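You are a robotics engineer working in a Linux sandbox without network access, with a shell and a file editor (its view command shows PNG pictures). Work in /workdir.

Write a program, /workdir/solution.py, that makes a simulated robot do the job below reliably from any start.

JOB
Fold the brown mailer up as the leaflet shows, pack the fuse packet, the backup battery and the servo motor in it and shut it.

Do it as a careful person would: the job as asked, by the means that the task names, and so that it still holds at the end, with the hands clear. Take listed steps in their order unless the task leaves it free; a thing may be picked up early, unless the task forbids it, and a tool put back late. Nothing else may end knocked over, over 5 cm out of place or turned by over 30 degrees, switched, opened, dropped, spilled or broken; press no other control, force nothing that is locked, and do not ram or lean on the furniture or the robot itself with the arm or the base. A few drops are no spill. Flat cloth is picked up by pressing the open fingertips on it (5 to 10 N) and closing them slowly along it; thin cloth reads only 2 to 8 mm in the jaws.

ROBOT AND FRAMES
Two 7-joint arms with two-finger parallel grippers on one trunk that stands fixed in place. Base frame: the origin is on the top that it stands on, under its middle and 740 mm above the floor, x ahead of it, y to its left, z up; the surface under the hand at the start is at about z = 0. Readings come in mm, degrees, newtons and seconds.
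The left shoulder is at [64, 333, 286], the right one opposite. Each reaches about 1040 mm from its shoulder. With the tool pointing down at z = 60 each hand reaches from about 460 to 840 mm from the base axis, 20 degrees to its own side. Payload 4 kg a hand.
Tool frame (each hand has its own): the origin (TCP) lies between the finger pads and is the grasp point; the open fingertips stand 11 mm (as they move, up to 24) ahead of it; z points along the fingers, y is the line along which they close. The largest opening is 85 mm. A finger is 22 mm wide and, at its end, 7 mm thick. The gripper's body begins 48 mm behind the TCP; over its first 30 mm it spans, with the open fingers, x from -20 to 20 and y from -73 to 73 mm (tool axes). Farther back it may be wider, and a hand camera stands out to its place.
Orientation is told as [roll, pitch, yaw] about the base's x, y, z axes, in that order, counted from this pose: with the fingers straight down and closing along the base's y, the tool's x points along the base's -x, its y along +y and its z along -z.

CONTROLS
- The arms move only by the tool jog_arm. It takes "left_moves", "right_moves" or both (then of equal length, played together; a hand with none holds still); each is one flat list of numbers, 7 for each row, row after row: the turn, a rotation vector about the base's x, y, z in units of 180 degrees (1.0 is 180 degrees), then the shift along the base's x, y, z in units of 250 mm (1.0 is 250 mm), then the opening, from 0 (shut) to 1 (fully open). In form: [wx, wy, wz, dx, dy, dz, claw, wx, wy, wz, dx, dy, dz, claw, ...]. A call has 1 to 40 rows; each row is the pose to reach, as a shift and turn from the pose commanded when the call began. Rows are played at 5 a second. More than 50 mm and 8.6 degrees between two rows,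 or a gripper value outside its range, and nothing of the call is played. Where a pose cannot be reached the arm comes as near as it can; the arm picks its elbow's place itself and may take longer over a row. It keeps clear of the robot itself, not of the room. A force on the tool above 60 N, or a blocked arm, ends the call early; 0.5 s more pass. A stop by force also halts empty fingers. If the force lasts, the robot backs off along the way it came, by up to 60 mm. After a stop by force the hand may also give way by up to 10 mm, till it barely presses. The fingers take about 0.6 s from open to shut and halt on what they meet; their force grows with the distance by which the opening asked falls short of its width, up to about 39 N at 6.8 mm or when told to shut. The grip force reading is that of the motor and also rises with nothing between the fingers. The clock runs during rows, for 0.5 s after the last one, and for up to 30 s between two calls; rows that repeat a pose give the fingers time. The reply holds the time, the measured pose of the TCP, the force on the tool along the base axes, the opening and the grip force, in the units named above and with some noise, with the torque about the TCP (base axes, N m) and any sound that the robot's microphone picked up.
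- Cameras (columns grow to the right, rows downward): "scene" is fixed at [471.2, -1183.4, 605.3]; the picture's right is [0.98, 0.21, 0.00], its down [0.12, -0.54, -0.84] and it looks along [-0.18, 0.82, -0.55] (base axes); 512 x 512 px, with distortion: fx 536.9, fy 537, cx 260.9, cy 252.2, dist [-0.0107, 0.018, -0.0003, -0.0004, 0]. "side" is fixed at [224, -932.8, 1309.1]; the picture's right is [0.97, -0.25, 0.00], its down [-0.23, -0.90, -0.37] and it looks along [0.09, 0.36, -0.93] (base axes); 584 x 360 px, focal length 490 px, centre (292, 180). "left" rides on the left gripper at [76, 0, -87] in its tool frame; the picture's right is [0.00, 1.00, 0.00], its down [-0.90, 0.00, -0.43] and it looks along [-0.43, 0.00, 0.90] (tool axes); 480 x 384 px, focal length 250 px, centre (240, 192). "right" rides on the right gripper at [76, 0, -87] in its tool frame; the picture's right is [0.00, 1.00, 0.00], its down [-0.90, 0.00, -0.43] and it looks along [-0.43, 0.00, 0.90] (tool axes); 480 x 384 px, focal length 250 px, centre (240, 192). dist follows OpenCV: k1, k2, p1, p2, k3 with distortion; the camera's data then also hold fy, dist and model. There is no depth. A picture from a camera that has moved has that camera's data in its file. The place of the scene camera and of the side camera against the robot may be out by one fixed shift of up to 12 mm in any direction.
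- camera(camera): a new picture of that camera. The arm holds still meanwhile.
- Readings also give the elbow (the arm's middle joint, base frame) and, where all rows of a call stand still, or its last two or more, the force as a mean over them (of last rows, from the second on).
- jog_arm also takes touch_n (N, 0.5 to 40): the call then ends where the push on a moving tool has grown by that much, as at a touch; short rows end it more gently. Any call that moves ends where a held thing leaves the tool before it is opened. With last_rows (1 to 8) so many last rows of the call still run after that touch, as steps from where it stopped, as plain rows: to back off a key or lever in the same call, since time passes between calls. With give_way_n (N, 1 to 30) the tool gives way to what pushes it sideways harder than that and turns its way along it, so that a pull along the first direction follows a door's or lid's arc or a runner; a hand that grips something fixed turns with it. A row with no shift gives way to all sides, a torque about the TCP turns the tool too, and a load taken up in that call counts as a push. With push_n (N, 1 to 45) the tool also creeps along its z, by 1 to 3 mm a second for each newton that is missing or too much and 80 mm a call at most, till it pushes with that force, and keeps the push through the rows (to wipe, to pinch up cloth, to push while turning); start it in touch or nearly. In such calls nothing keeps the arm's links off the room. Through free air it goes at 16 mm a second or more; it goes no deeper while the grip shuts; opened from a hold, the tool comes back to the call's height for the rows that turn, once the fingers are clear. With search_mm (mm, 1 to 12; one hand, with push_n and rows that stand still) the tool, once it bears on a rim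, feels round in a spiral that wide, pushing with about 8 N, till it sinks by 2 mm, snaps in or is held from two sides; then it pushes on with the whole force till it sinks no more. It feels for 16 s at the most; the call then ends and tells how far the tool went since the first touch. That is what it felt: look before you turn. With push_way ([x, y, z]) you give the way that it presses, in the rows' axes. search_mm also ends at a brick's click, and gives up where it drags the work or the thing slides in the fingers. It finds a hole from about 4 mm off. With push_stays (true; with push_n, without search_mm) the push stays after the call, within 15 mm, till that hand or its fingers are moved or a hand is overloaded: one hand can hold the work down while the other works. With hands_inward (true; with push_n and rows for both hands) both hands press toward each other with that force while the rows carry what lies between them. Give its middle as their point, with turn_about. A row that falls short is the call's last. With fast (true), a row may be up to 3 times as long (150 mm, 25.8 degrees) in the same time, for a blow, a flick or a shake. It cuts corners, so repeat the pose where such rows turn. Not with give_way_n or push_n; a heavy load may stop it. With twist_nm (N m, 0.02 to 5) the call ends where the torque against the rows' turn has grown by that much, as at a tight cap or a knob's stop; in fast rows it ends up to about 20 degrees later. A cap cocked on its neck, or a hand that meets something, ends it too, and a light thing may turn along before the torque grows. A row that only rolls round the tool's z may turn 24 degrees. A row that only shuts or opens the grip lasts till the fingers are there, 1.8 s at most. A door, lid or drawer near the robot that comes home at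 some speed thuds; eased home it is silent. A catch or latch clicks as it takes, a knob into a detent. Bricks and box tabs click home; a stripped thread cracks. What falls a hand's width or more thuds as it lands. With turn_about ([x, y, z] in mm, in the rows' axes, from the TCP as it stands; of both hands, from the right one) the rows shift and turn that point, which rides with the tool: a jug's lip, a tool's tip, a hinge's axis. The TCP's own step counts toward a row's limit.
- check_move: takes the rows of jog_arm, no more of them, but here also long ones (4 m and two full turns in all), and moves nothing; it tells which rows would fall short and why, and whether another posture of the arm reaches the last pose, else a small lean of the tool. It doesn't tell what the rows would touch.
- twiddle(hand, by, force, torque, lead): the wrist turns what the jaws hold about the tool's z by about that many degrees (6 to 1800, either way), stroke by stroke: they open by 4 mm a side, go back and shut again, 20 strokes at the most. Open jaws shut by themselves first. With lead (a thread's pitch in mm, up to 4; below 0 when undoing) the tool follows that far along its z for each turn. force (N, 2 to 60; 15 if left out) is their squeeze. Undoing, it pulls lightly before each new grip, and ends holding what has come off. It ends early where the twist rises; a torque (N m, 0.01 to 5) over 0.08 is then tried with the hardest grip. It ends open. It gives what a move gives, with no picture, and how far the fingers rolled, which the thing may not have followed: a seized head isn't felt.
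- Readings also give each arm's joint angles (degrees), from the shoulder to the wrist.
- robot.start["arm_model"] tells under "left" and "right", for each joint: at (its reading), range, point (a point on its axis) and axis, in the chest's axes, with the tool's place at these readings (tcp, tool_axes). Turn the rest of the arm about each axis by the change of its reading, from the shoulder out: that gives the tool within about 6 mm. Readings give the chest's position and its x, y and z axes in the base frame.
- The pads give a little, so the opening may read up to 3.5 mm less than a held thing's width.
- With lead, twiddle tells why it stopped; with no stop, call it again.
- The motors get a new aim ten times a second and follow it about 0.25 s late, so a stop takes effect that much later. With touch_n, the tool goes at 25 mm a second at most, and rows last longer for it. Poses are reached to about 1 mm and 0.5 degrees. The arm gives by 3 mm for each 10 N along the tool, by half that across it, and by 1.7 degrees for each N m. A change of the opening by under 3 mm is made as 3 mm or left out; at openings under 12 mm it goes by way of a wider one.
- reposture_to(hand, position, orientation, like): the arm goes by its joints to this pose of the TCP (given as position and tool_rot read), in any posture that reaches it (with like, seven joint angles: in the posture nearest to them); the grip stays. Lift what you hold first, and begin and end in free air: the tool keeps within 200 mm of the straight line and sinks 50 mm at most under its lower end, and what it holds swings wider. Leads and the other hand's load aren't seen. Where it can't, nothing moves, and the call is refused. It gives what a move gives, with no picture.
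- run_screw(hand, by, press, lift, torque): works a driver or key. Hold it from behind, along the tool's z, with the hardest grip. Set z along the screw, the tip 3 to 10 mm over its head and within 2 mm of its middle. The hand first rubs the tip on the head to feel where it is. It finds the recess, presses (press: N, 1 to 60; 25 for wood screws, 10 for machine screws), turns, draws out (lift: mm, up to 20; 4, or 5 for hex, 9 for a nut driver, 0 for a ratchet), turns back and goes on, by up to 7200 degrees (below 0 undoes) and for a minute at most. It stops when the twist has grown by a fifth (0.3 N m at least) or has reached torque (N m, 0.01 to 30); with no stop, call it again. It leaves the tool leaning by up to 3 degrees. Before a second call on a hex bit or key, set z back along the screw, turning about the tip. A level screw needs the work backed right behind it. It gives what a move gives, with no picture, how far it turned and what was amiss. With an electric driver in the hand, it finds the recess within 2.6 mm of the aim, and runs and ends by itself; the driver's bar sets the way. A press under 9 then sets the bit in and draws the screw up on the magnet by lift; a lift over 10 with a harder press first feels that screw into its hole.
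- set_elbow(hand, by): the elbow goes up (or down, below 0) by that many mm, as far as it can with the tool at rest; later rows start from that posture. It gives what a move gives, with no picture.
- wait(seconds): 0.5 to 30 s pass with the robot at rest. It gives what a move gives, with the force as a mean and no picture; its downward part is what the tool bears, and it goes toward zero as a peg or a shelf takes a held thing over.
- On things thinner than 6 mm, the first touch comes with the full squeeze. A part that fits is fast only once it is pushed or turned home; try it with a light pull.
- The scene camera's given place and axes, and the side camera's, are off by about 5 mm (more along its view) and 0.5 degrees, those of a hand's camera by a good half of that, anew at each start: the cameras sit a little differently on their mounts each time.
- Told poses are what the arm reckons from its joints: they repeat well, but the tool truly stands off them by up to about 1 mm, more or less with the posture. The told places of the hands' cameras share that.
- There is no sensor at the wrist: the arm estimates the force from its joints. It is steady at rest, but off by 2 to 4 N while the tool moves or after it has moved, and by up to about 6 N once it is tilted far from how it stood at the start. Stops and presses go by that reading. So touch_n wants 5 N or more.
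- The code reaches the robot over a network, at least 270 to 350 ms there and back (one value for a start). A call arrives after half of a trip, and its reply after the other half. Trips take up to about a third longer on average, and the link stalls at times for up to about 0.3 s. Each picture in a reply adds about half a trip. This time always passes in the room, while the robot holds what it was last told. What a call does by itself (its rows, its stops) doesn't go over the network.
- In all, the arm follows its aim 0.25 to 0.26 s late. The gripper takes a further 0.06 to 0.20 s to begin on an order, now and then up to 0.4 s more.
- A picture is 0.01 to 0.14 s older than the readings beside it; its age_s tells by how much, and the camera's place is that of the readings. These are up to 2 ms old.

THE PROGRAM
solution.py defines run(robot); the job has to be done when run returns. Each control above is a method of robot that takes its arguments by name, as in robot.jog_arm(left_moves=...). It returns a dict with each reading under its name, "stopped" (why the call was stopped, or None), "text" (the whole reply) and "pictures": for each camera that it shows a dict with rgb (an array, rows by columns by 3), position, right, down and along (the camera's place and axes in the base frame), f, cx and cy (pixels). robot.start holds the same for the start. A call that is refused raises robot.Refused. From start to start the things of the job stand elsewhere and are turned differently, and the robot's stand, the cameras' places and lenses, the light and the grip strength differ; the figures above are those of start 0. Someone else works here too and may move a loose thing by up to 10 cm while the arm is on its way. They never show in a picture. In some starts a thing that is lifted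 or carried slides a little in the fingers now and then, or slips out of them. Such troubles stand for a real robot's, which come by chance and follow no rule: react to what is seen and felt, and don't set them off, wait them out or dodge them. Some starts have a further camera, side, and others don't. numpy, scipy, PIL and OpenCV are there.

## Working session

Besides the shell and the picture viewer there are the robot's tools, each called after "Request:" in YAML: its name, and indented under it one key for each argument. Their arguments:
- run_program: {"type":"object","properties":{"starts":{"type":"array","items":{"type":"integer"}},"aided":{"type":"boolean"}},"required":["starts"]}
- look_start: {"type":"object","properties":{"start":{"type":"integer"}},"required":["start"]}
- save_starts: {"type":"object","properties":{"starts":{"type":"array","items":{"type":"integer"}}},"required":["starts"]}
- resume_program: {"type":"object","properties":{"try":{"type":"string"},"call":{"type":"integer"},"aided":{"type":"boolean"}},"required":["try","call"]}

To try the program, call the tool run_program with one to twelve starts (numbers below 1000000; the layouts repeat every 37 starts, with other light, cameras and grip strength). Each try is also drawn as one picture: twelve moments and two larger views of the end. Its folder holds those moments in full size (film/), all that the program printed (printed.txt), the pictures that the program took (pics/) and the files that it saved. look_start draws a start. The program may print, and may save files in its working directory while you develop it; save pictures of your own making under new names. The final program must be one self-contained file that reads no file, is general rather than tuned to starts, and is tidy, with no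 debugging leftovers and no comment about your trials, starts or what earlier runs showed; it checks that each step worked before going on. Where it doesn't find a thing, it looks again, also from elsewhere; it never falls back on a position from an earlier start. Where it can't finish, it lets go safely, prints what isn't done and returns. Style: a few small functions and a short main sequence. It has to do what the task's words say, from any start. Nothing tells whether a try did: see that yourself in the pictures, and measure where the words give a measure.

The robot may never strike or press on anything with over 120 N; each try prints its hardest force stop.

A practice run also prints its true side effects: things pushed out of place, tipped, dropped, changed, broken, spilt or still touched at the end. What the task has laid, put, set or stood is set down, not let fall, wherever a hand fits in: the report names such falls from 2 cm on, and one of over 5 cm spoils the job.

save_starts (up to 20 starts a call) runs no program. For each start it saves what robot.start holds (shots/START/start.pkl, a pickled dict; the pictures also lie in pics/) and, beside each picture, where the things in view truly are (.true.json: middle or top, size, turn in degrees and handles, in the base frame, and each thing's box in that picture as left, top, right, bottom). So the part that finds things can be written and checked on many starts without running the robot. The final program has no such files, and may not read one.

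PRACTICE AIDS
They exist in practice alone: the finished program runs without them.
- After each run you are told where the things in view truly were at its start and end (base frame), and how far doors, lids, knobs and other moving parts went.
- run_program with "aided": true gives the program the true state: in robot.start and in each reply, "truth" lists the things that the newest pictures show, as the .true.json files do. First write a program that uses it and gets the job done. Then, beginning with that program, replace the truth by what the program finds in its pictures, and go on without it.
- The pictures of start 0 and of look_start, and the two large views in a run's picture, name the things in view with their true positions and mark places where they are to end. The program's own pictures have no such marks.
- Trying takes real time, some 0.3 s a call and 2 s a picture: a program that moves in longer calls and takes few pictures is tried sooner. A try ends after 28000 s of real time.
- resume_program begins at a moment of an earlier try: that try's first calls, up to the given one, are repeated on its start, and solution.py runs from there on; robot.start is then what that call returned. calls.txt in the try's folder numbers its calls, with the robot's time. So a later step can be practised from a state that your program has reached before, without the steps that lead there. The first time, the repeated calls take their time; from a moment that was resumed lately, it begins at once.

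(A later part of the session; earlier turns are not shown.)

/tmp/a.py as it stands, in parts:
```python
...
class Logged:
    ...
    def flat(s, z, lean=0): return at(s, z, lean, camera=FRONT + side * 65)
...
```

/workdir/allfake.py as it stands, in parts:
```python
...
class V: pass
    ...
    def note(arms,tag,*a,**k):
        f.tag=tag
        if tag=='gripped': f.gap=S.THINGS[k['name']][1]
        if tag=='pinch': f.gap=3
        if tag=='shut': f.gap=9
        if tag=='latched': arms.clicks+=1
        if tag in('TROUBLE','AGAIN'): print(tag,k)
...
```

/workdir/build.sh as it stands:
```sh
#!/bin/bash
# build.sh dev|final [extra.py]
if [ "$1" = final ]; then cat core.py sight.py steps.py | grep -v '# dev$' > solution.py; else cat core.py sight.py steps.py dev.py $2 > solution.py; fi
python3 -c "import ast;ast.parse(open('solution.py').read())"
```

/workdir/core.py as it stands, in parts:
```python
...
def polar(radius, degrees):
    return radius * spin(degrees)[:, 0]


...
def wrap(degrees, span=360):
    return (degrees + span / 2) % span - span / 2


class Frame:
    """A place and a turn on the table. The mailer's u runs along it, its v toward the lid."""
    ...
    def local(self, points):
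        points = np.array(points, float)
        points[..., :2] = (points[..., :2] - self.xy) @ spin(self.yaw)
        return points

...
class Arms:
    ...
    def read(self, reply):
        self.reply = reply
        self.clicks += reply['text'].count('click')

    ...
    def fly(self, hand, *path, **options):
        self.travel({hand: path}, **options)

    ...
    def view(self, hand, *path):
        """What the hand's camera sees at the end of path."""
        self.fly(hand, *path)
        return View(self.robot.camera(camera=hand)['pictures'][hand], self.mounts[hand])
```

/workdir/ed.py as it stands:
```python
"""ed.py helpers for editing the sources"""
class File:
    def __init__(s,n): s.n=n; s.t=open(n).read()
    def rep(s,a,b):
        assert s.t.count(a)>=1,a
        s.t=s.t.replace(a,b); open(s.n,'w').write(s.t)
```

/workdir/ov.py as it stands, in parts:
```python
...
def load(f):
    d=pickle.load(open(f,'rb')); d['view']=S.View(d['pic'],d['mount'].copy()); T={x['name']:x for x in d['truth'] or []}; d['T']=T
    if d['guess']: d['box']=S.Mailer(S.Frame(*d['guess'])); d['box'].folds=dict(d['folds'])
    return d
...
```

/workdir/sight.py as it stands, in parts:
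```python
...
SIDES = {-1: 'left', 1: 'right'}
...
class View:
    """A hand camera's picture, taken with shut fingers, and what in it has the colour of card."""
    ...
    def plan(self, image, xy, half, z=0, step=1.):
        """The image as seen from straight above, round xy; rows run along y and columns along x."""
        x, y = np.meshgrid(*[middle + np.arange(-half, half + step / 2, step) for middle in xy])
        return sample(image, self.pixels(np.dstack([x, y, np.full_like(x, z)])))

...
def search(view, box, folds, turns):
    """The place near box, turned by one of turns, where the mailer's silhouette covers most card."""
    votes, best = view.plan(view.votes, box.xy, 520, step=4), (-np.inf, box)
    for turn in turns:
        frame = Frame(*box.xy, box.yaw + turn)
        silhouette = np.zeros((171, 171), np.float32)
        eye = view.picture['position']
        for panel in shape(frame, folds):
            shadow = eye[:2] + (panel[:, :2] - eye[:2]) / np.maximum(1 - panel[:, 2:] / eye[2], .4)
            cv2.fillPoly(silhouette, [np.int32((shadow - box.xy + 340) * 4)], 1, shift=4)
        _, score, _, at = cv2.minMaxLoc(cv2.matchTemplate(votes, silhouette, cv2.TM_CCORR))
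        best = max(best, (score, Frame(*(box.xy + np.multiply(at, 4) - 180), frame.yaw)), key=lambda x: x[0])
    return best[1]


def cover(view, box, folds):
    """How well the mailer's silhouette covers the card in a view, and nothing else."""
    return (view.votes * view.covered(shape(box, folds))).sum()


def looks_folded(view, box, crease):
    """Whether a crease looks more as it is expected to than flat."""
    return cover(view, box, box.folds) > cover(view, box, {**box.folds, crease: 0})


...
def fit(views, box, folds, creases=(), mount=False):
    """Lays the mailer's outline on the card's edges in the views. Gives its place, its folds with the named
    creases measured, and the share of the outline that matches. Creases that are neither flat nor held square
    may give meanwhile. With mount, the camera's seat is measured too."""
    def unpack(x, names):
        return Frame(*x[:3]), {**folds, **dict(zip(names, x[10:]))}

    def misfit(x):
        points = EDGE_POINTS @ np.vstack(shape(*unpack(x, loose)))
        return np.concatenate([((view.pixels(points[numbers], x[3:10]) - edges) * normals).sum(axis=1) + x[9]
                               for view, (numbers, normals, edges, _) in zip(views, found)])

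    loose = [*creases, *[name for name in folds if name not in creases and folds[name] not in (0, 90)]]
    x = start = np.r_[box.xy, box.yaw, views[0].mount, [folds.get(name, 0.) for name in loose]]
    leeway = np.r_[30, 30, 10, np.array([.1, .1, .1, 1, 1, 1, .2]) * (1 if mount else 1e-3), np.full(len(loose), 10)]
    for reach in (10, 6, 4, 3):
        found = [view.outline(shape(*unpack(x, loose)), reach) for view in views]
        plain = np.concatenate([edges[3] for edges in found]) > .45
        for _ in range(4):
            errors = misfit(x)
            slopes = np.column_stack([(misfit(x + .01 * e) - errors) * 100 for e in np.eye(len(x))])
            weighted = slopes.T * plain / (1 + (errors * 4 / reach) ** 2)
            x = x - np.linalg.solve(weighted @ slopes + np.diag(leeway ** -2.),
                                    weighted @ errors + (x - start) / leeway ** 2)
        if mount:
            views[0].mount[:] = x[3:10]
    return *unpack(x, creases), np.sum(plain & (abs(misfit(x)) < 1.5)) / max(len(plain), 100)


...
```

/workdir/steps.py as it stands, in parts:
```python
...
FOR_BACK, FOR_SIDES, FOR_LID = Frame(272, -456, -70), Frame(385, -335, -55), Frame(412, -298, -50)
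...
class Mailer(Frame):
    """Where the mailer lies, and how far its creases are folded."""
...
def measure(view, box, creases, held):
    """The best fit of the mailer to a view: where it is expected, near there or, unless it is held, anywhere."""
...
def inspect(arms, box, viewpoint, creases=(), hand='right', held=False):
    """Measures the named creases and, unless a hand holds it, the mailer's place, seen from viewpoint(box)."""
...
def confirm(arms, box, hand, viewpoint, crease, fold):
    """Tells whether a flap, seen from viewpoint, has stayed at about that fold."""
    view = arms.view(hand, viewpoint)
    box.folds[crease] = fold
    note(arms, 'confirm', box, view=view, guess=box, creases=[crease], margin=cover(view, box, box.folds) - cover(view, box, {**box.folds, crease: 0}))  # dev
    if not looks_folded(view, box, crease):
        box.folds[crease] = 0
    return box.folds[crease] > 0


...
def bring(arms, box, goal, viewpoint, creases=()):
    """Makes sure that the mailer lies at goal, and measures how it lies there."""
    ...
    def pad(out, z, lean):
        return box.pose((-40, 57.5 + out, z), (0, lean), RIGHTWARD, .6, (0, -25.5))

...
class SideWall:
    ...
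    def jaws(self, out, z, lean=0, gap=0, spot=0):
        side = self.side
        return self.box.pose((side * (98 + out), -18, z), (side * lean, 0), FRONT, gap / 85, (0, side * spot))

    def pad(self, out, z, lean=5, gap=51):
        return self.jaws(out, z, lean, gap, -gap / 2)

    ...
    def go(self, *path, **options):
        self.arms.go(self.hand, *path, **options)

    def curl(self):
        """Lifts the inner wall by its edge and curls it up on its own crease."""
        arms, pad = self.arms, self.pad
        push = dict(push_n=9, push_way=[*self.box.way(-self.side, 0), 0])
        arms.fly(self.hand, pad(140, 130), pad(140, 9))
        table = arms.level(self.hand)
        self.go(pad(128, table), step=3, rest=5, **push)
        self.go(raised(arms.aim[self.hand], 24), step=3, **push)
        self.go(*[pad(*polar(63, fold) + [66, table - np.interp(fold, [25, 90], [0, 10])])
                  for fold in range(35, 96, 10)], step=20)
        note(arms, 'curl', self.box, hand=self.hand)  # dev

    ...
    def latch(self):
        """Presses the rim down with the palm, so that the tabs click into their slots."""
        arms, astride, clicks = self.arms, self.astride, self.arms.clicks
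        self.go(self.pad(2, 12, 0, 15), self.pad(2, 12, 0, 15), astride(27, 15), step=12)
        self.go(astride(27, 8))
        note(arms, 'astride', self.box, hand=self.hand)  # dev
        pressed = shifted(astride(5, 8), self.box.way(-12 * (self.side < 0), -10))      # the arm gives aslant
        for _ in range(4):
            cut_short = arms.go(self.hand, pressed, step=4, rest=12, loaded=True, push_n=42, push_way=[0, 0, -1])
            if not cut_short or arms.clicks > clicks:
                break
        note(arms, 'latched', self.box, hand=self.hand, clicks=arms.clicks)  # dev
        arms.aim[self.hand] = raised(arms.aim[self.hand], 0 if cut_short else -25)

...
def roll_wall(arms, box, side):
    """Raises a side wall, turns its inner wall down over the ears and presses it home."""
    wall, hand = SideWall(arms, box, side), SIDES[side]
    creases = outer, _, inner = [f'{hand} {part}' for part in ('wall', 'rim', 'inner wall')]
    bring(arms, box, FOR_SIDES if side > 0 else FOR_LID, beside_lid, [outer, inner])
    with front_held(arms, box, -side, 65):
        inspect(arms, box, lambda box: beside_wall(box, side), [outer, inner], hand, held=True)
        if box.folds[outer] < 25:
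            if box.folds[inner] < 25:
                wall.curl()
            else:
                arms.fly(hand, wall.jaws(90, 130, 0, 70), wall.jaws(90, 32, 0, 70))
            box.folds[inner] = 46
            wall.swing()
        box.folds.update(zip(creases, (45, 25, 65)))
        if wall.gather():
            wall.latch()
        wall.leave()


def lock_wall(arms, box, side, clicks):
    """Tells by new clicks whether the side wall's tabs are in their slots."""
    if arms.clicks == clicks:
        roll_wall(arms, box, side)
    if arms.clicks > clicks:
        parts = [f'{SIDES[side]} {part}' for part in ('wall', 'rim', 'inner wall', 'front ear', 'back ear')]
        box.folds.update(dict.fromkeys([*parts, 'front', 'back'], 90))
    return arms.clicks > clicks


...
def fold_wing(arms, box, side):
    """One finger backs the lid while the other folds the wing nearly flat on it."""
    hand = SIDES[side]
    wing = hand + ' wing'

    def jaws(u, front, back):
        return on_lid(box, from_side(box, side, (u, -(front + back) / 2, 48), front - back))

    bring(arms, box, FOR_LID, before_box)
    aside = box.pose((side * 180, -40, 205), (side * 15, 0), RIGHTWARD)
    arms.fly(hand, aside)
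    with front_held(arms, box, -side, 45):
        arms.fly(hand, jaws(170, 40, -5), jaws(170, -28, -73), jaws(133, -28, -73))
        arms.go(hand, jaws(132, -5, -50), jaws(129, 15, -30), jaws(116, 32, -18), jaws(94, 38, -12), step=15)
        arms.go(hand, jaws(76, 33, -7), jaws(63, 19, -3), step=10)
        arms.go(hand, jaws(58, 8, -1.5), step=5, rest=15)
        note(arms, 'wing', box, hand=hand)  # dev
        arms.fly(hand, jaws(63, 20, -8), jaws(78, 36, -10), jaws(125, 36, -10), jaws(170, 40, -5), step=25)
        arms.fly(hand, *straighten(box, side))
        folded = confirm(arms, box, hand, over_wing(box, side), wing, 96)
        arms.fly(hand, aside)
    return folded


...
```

View /workdir/v/a.png

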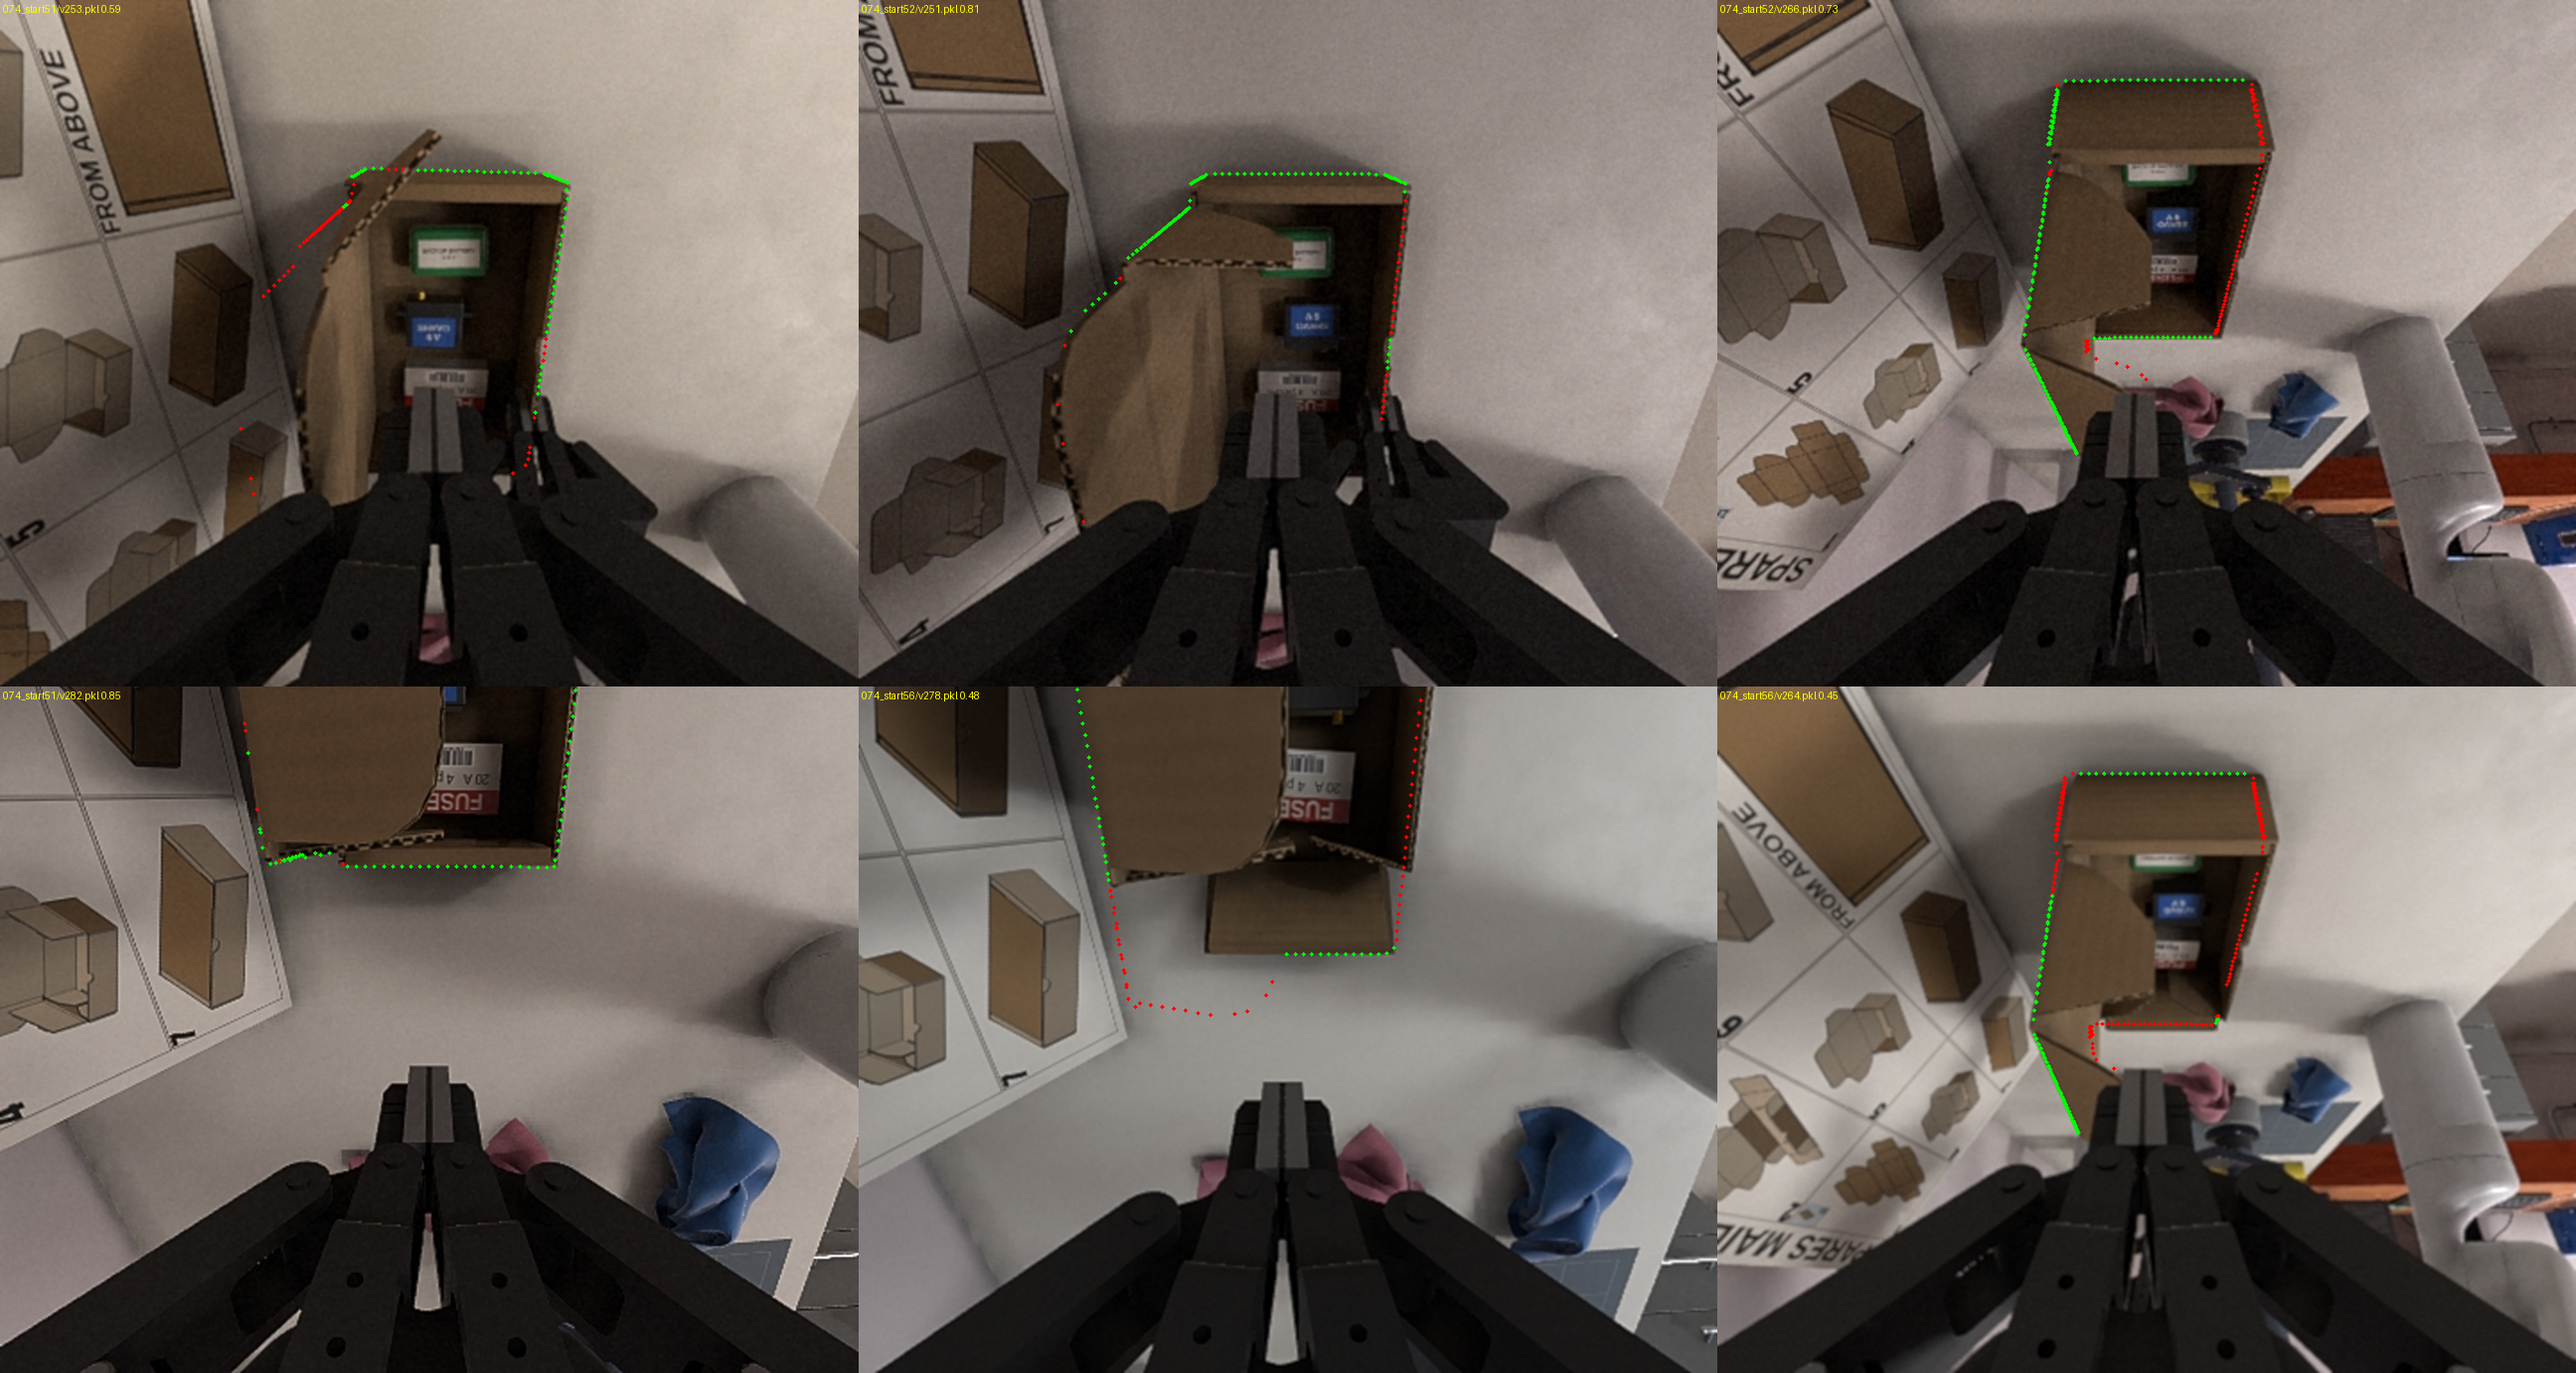

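```bash
cd /workdir; python3 ov.py v/a.png 3 0.45 runs/074_start54/v176.pkl runs/074_start54/v178.pkl runs/074_start54/v199.pkl; python3 - <<'EOF'
import pickle
d=pickle.load(open('/workdir/runs/074_start54/v176.pkl','rb')); print(d['folds'], d['guess'])
print([(t['name'][13:], t.get('now') and round(t['now']), t['centre'] if 'now' not in t else '', t.get('yaw'), t.get('tilt')) for t in d['truth'] if 'brown' in t['name']])
EOF
```

```text
{'front': 90, 'left front ear': np.float64(81.0), 'right front ear': 90, 'back': 90, 'lid': 0, 'left back ear': np.float64(81.00000000001914), 'right back ear': 90, 'right wall': 90, 'right inner wall': 90, 'right rim': 90, 'left wall': 45, 'left inner wall': 65, 'left rim': 25} (np.float64(411.5404775420249), np.float64(-298.2966513200586), -49.934675885663346)Traceback (most recent call last):
  File "<stdin>", line 3, in <module>
KeyError: 'centre'
```

View /workdir/v/a.png

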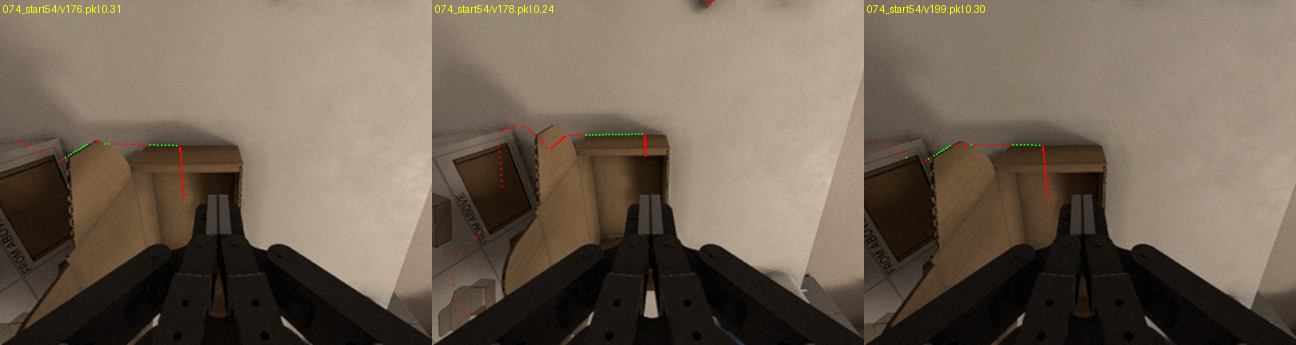

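```bash
cd /workdir; nproc; cat > t7.py <<'EOF'
import pickle,glob,sys,os,numpy as np,cv2
from multiprocessing import Pool
os.environ['FAKE']='1'; cv2.setNumThreads(1)
exec(open('core.py').read()+open('sight.py').read()+open('steps.py').read())
def one(f):
    d=pickle.load(open(f,'rb'))
    if d['tag']!='inspect' or '_start46' in f: return
    t=[x for x in d['truth'] if x['name']=='brown mailer']
    if not t or t[0].get('tilt'): return
    t=t[0]; rng=np.random.default_rng(hash(int(f[-7:-4])+int(f[14:16])*1000))
    g=Frame(*d['guess']); yaw=g.yaw+wrap(t['yaw']-g.yaw,180)
    box=Mailer(Frame(*(np.array(t['centre'][:2])+polar(float(sys.argv[2]),rng.uniform(0,360))),yaw+rng.uniform(-1,1)*float(sys.argv[3]))); box.folds=dict(d['folds'])
    v=View(d['pic'],d['mount'].copy())
    p,folds,share=measure(v,box,d['creases'],False)
    cam=g.local(d['pic']['position'])
    return f,share,(np.linalg.norm(p.xy-t['centre'][:2])+abs(wrap(p.yaw-yaw))) if p else 99,tuple(np.round(cam/40).astype(int)*40),sum(x==90 for x in d['folds'].values())
fs=sorted(glob.glob('runs/%s_start*/v*.pkl'%sys.argv[1]))
with Pool(4) as P: R=[r for r in P.map(one,fs) if r]
G={}
for f,s,e,c,n in R: G.setdefault((c,n>4),[]).append((s>=.5 and e<10,s>=.5 and e>=10,s<.5))
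for k in sorted(G):
    if np.sum(G[k],axis=0)[1:].sum(): print([int(x) for x in k[0]],k[1],np.sum(G[k],axis=0))
print('ok wrong rejected',np.sum([x for g in G.values() for x in g],axis=0))
print([(f[14:-4],round(s,2),round(e)) for f,s,e,c,n in R if s>=.5 and e>=10][:12])
EOF
export OMP_NUM_THREADS=1; time python3 t7.py '07[34]' 35 8
```

```text
2
[-80, 0, 320] True [2 0 3]
[0, -160, 240] True [55  3  0]
[120, 0, 320] True [0 0 5]
[200, -40, 280] False [91  0  3]
[200, -40, 280] True [14  0 18]
[200, -40, 320] True [4 0 2]
[240, 0, 280] True [24  2  1]
[240, 0, 320] True [2 1 2]
ok wrong rejected [366   6  34]
[('51/v336', np.float64(0.61), 83), ('51/v355', np.float64(0.57), 208), ('51/v362', np.float64(0.59), 27), ('56/v267', np.float64(0.51), 29), ('56/v282', np.float64(0.54), 29), ('56/v301', np.float64(0.53), 28)]
real	1m32.496s
user	2m57.295s
sys	0m2.755s
```

```bash
cd /workdir; cat > e4.py <<'EOF'
from ed import File
s=File('sight.py')
s.rep('''    votes, best = view.plan(view.votes, box.xy, 520, step=4), (-np.inf, box)
''','''    eye, best = view.picture['position'], (-np.inf, box)
    aside = np.mgrid[-520:521:4, -520:521:4].T + box.xy - eye[:2]
    votes = view.plan(view.votes, box.xy, 520, step=4) * np.float32(1 + (aside ** 2).sum(axis=2) / eye[2] ** 2) ** -1.5
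''')
s.rep('''        eye = view.picture['position']
''','')
EOF
python3 e4.py; export OMP_NUM_THREADS=1; time python3 t7.py '07[34]' 35 8
```

```text
[-80, 0, 320] True [2 0 3]
[0, -160, 240] True [55  2  1]
[120, 0, 320] True [0 0 5]
[200, -40, 280] True [23  0  9]
[200, -40, 320] True [5 0 1]
[240, 0, 280] True [25  1  1]
[240, 0, 320] True [3 1 1]
ok wrong rejected [381   4  21]
[('51/v336', np.float64(0.61), 83), ('51/v362', np.float64(0.59), 27), ('56/v267', np.float64(0.51), 29), ('56/v301', np.float64(0.54), 28)]
real	1m23.098s
user	2m40.960s
sys	0m2.643s
```

```bash
cd /workdir; cat > e4.py <<'EOF'
from ed import File
s=File('steps.py')
s.rep('''        """Lifts the inner wall by its edge and curls it up on its own crease."""''',
'''        """Lifts the inner wall by its edge and curls it up on its own crease. The jaws narrow meanwhile,
        so that the idle finger doesn't get behind the ears."""''')
s.rep('''        self.go(*[pad(*polar(63, fold) + [66, table - np.interp(fold, [25, 90], [0, 10])])
                  for fold in range(35, 96, 10)], step=20)
''','''        self.go(*[pad(*polar(63, fold) + [66, table - np.interp(fold, [25, 90], [0, 10])],
                      gap=np.interp(fold, [35, 65], [51, 28])) for fold in range(35, 96, 10)], step=10)
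''')
s.rep('''        arms, astride, clicks = self.arms, self.astride, self.arms.clicks
''','''        arms, astride = self.arms, self.astride
''')
s.rep('''        for _ in range(4):
            cut_short = arms.go(self.hand, pressed''','''        for _ in range(4):
            clicks = arms.clicks
            cut_short = arms.go(self.hand, pressed''')
s.rep('''    bring(arms, box, FOR_SIDES if side > 0 else FOR_LID, beside_lid, [outer, inner])
''','''    bring(arms, box, *((FOR_SIDES, beside_lid) if side > 0 else (FOR_LID, before_box)), [outer, inner])
''')
s.rep('''    """Tells by new clicks whether the side wall's tabs are in their slots."""
    if arms.clicks == clicks:
        roll_wall(arms, box, side)
    if arms.clicks > clicks:
        parts = [f'{SIDES[side]} {part}' for part in ('wall', 'rim', 'inner wall', 'front ear', 'back ear')]
        box.folds.update(dict.fromkeys([*parts, 'front', 'back'], 90))
    return arms.clicks > clicks
''','''    """Tells whether the side wall's tabs have clicked into their slots, and it stands by itself."""
    def stands():
        unlocked, locked = box.folds, {**box.folds, **dict.fromkeys([*parts, 'front', 'back'], 90)}
        box.folds = locked
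        view = inspect(arms, box, before_box)
        note(arms, 'stands', margin=cover(view, box, locked) - cover(view, box, {**locked, parts[0]: 55}))  # dev
        box.folds = locked if looks_folded(view, box, parts[0], 55) else unlocked
        return box.folds is locked

    parts = [f'{SIDES[side]} {part}' for part in ('wall', 'rim', 'inner wall', 'front ear', 'back ear')]
    if arms.clicks > clicks and stands():
        return True
    roll_wall(arms, box, side)
    return arms.clicks > clicks and stands()
''')
s.rep('''    if not looks_folded(view, box, crease):''','''    if not looks_folded(view, box, crease, 0):''')
s.rep('''        arms.go(hand, jaws(132, -5, -50), jaws(129, 15, -30), jaws(116, 32, -18), jaws(94, 38, -12), step=15)
        arms.go(hand, jaws(76, 33, -7), jaws(63, 19, -3), step=10)
        arms.go(hand, jaws(58, 8, -1.5), step=5, rest=15)
''','''        arms.go(hand, jaws(132, -5, -50), jaws(131, 20, -32), jaws(127, 42, -18), jaws(112, 50, -13),
                jaws(95, 44, -12), jaws(76, 33, -7), jaws(63, 19, -3), step=10)
        arms.go(hand, jaws(58, 8, -1.5), step=5, rest=15)
        squeezed = arms.gap(hand) < 15
''')
s.rep('''        arms.fly(hand, aside)
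    return folded
''','''        arms.fly(hand, aside)
    return squeezed and folded
''')
s=File('sight.py')
s.rep('''def looks_folded(view, box, crease):
    """Whether a crease looks more as it is expected to than flat."""
    return cover(view, box, box.folds) > cover(view, box, {**box.folds, crease: 0})
''','''def looks_folded(view, box, crease, sprung):
    """Whether a crease looks more as it is expected to than as if it had sprung back to that fold."""
    return cover(view, box, box.folds) > cover(view, box, {**box.folds, crease: sprung})
''')
EOF
python3 e4.py; ./build.sh dev; cat allfake.py | head -60; python3 allfake.py 6 7 2>/dev/null | tail -20
```

```text
"""offline reach check of the whole program, with seeing replaced by the truth"""
import sys, os; os.environ['FAKE']='1'
import fake, tab, numpy as np, solution as S
class V: pass
def go(s, verbose):
    f=fake.Fake(s, verbose); T=tab.truth(s); m=T['brown mailer']; F=lambda t:S.Frame(*t['centre'][:2],t['yaw'])
    places={n:F(T[n]) for n in S.THINGS}; print('==',s,m['centre'][:2],m['yaw'])
    S.View=lambda *a:V(); S.search=lambda v,b,*a:b if isinstance(b,S.Mailer) else F(m); S.fit=lambda v,b,folds,*a,**k:(b,folds,1); S.scan=lambda v,b,folds,c:-6 if c=='lid' and folds.get(c)==0 else folds.get(c,0)
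    seen=[]; S.find_thing=lambda v,n,xy,*a,**k:(seen.append(n) or seen.count(n)-1,S.Frame(*xy,0)) if k else (1,places[n])
    if not hasattr(S,'fs'): S.fs=S.free_spot
    def fs(n,p): places[n]=S.fs(n,p); return places[n]
    S.free_spot=fs
    def note(arms,tag,*a,**k):
        f.tag=tag
        if tag=='gripped': f.gap=S.THINGS[k['name']][1]
        if tag=='pinch': f.gap=3
        if tag=='shut': f.gap=9
        if tag=='latched': arms.clicks+=1
        if tag in('TROUBLE','AGAIN'): print(tag,k)
    S.note=note; S.Arms.gap=lambda self,h:getattr(f,'gap',85)
    S.Arms.touch=lambda self,h,depth=26:(self.go(h,S.raised(self.aim[h],-min(depth,max(0,self.aim[h][2]-(66 if self.aim[h][2]>60 else 0))))),True)[1]
    S.run(f); print('   t',round(f.t))
for s in (map(int,[a for a in sys.argv[1:] if a!='v']) if sys.argv[1:] else range(37)): go(s,'v' in sys.argv)
== 6 [333.0, -456.0] -7.0
```

```bash
cd /workdir; sed -i 's/^    seen=\[\]; /    S.cover=lambda *a:0; S.looks_folded=lambda *a:True\n    seen=[]; /' allfake.py; sed -i "s/        if tag=='pinch': f.gap=3/        if tag in('pinch','inspect'): f.gap=3/" allfake.py; python3 allfake.py 6 7 2>&1 | tail -20
```

```text
/workdir/solution.py:1235: UserWarning: Gimbal lock detected. Setting third angle to zero since it is not possible to uniquely determine all angles.
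  rep = f(**k); s.n += 1; s.truth = rep.get('truth'); s.clock = rep.get('clock', s.clock)
== 6 [333.0, -456.0] -7.0
[154 t=423 after shut] l: J4 39..61 J5 -0..26 J6 60..87 J7 58..76 gap (17, 21, 34) low 47 self 248
[155 t=424 after shut] l: J4 40..40 J5 27..27 J6 87..87 J7 57..57 gap (16, 21, 34) low 47 self 248
[156 t=429 after astride] l: J4 40..42 J5 29..35 J6 87..87 J7 52..57 gap (15, 21, 34) low 25 self 248
[157 t=430 after latched] l: J4 42..42 J5 36..36 J6 87..87 J7 51..51 gap (19, 21, 34) low 22 self 248
   t 673
== 7 [287.0, -407.0] -14.0
[154 t=422 after shut] l: J4 39..61 J5 -0..26 J6 60..87 J7 58..76 gap (17, 21, 34) low 47 self 248
[155 t=423 after shut] l: J4 40..40 J5 27..27 J6 87..87 J7 57..57 gap (16, 21, 34) low 47 self 248
[156 t=428 after astride] l: J4 40..42 J5 29..35 J6 87..87 J7 52..57 gap (15, 21, 34) low 25 self 248
[157 t=429 after latched] l: J4 42..42 J5 36..36 J6 87..87 J7 51..51 gap (19, 21, 34) low 22 self 248
   t 671
```

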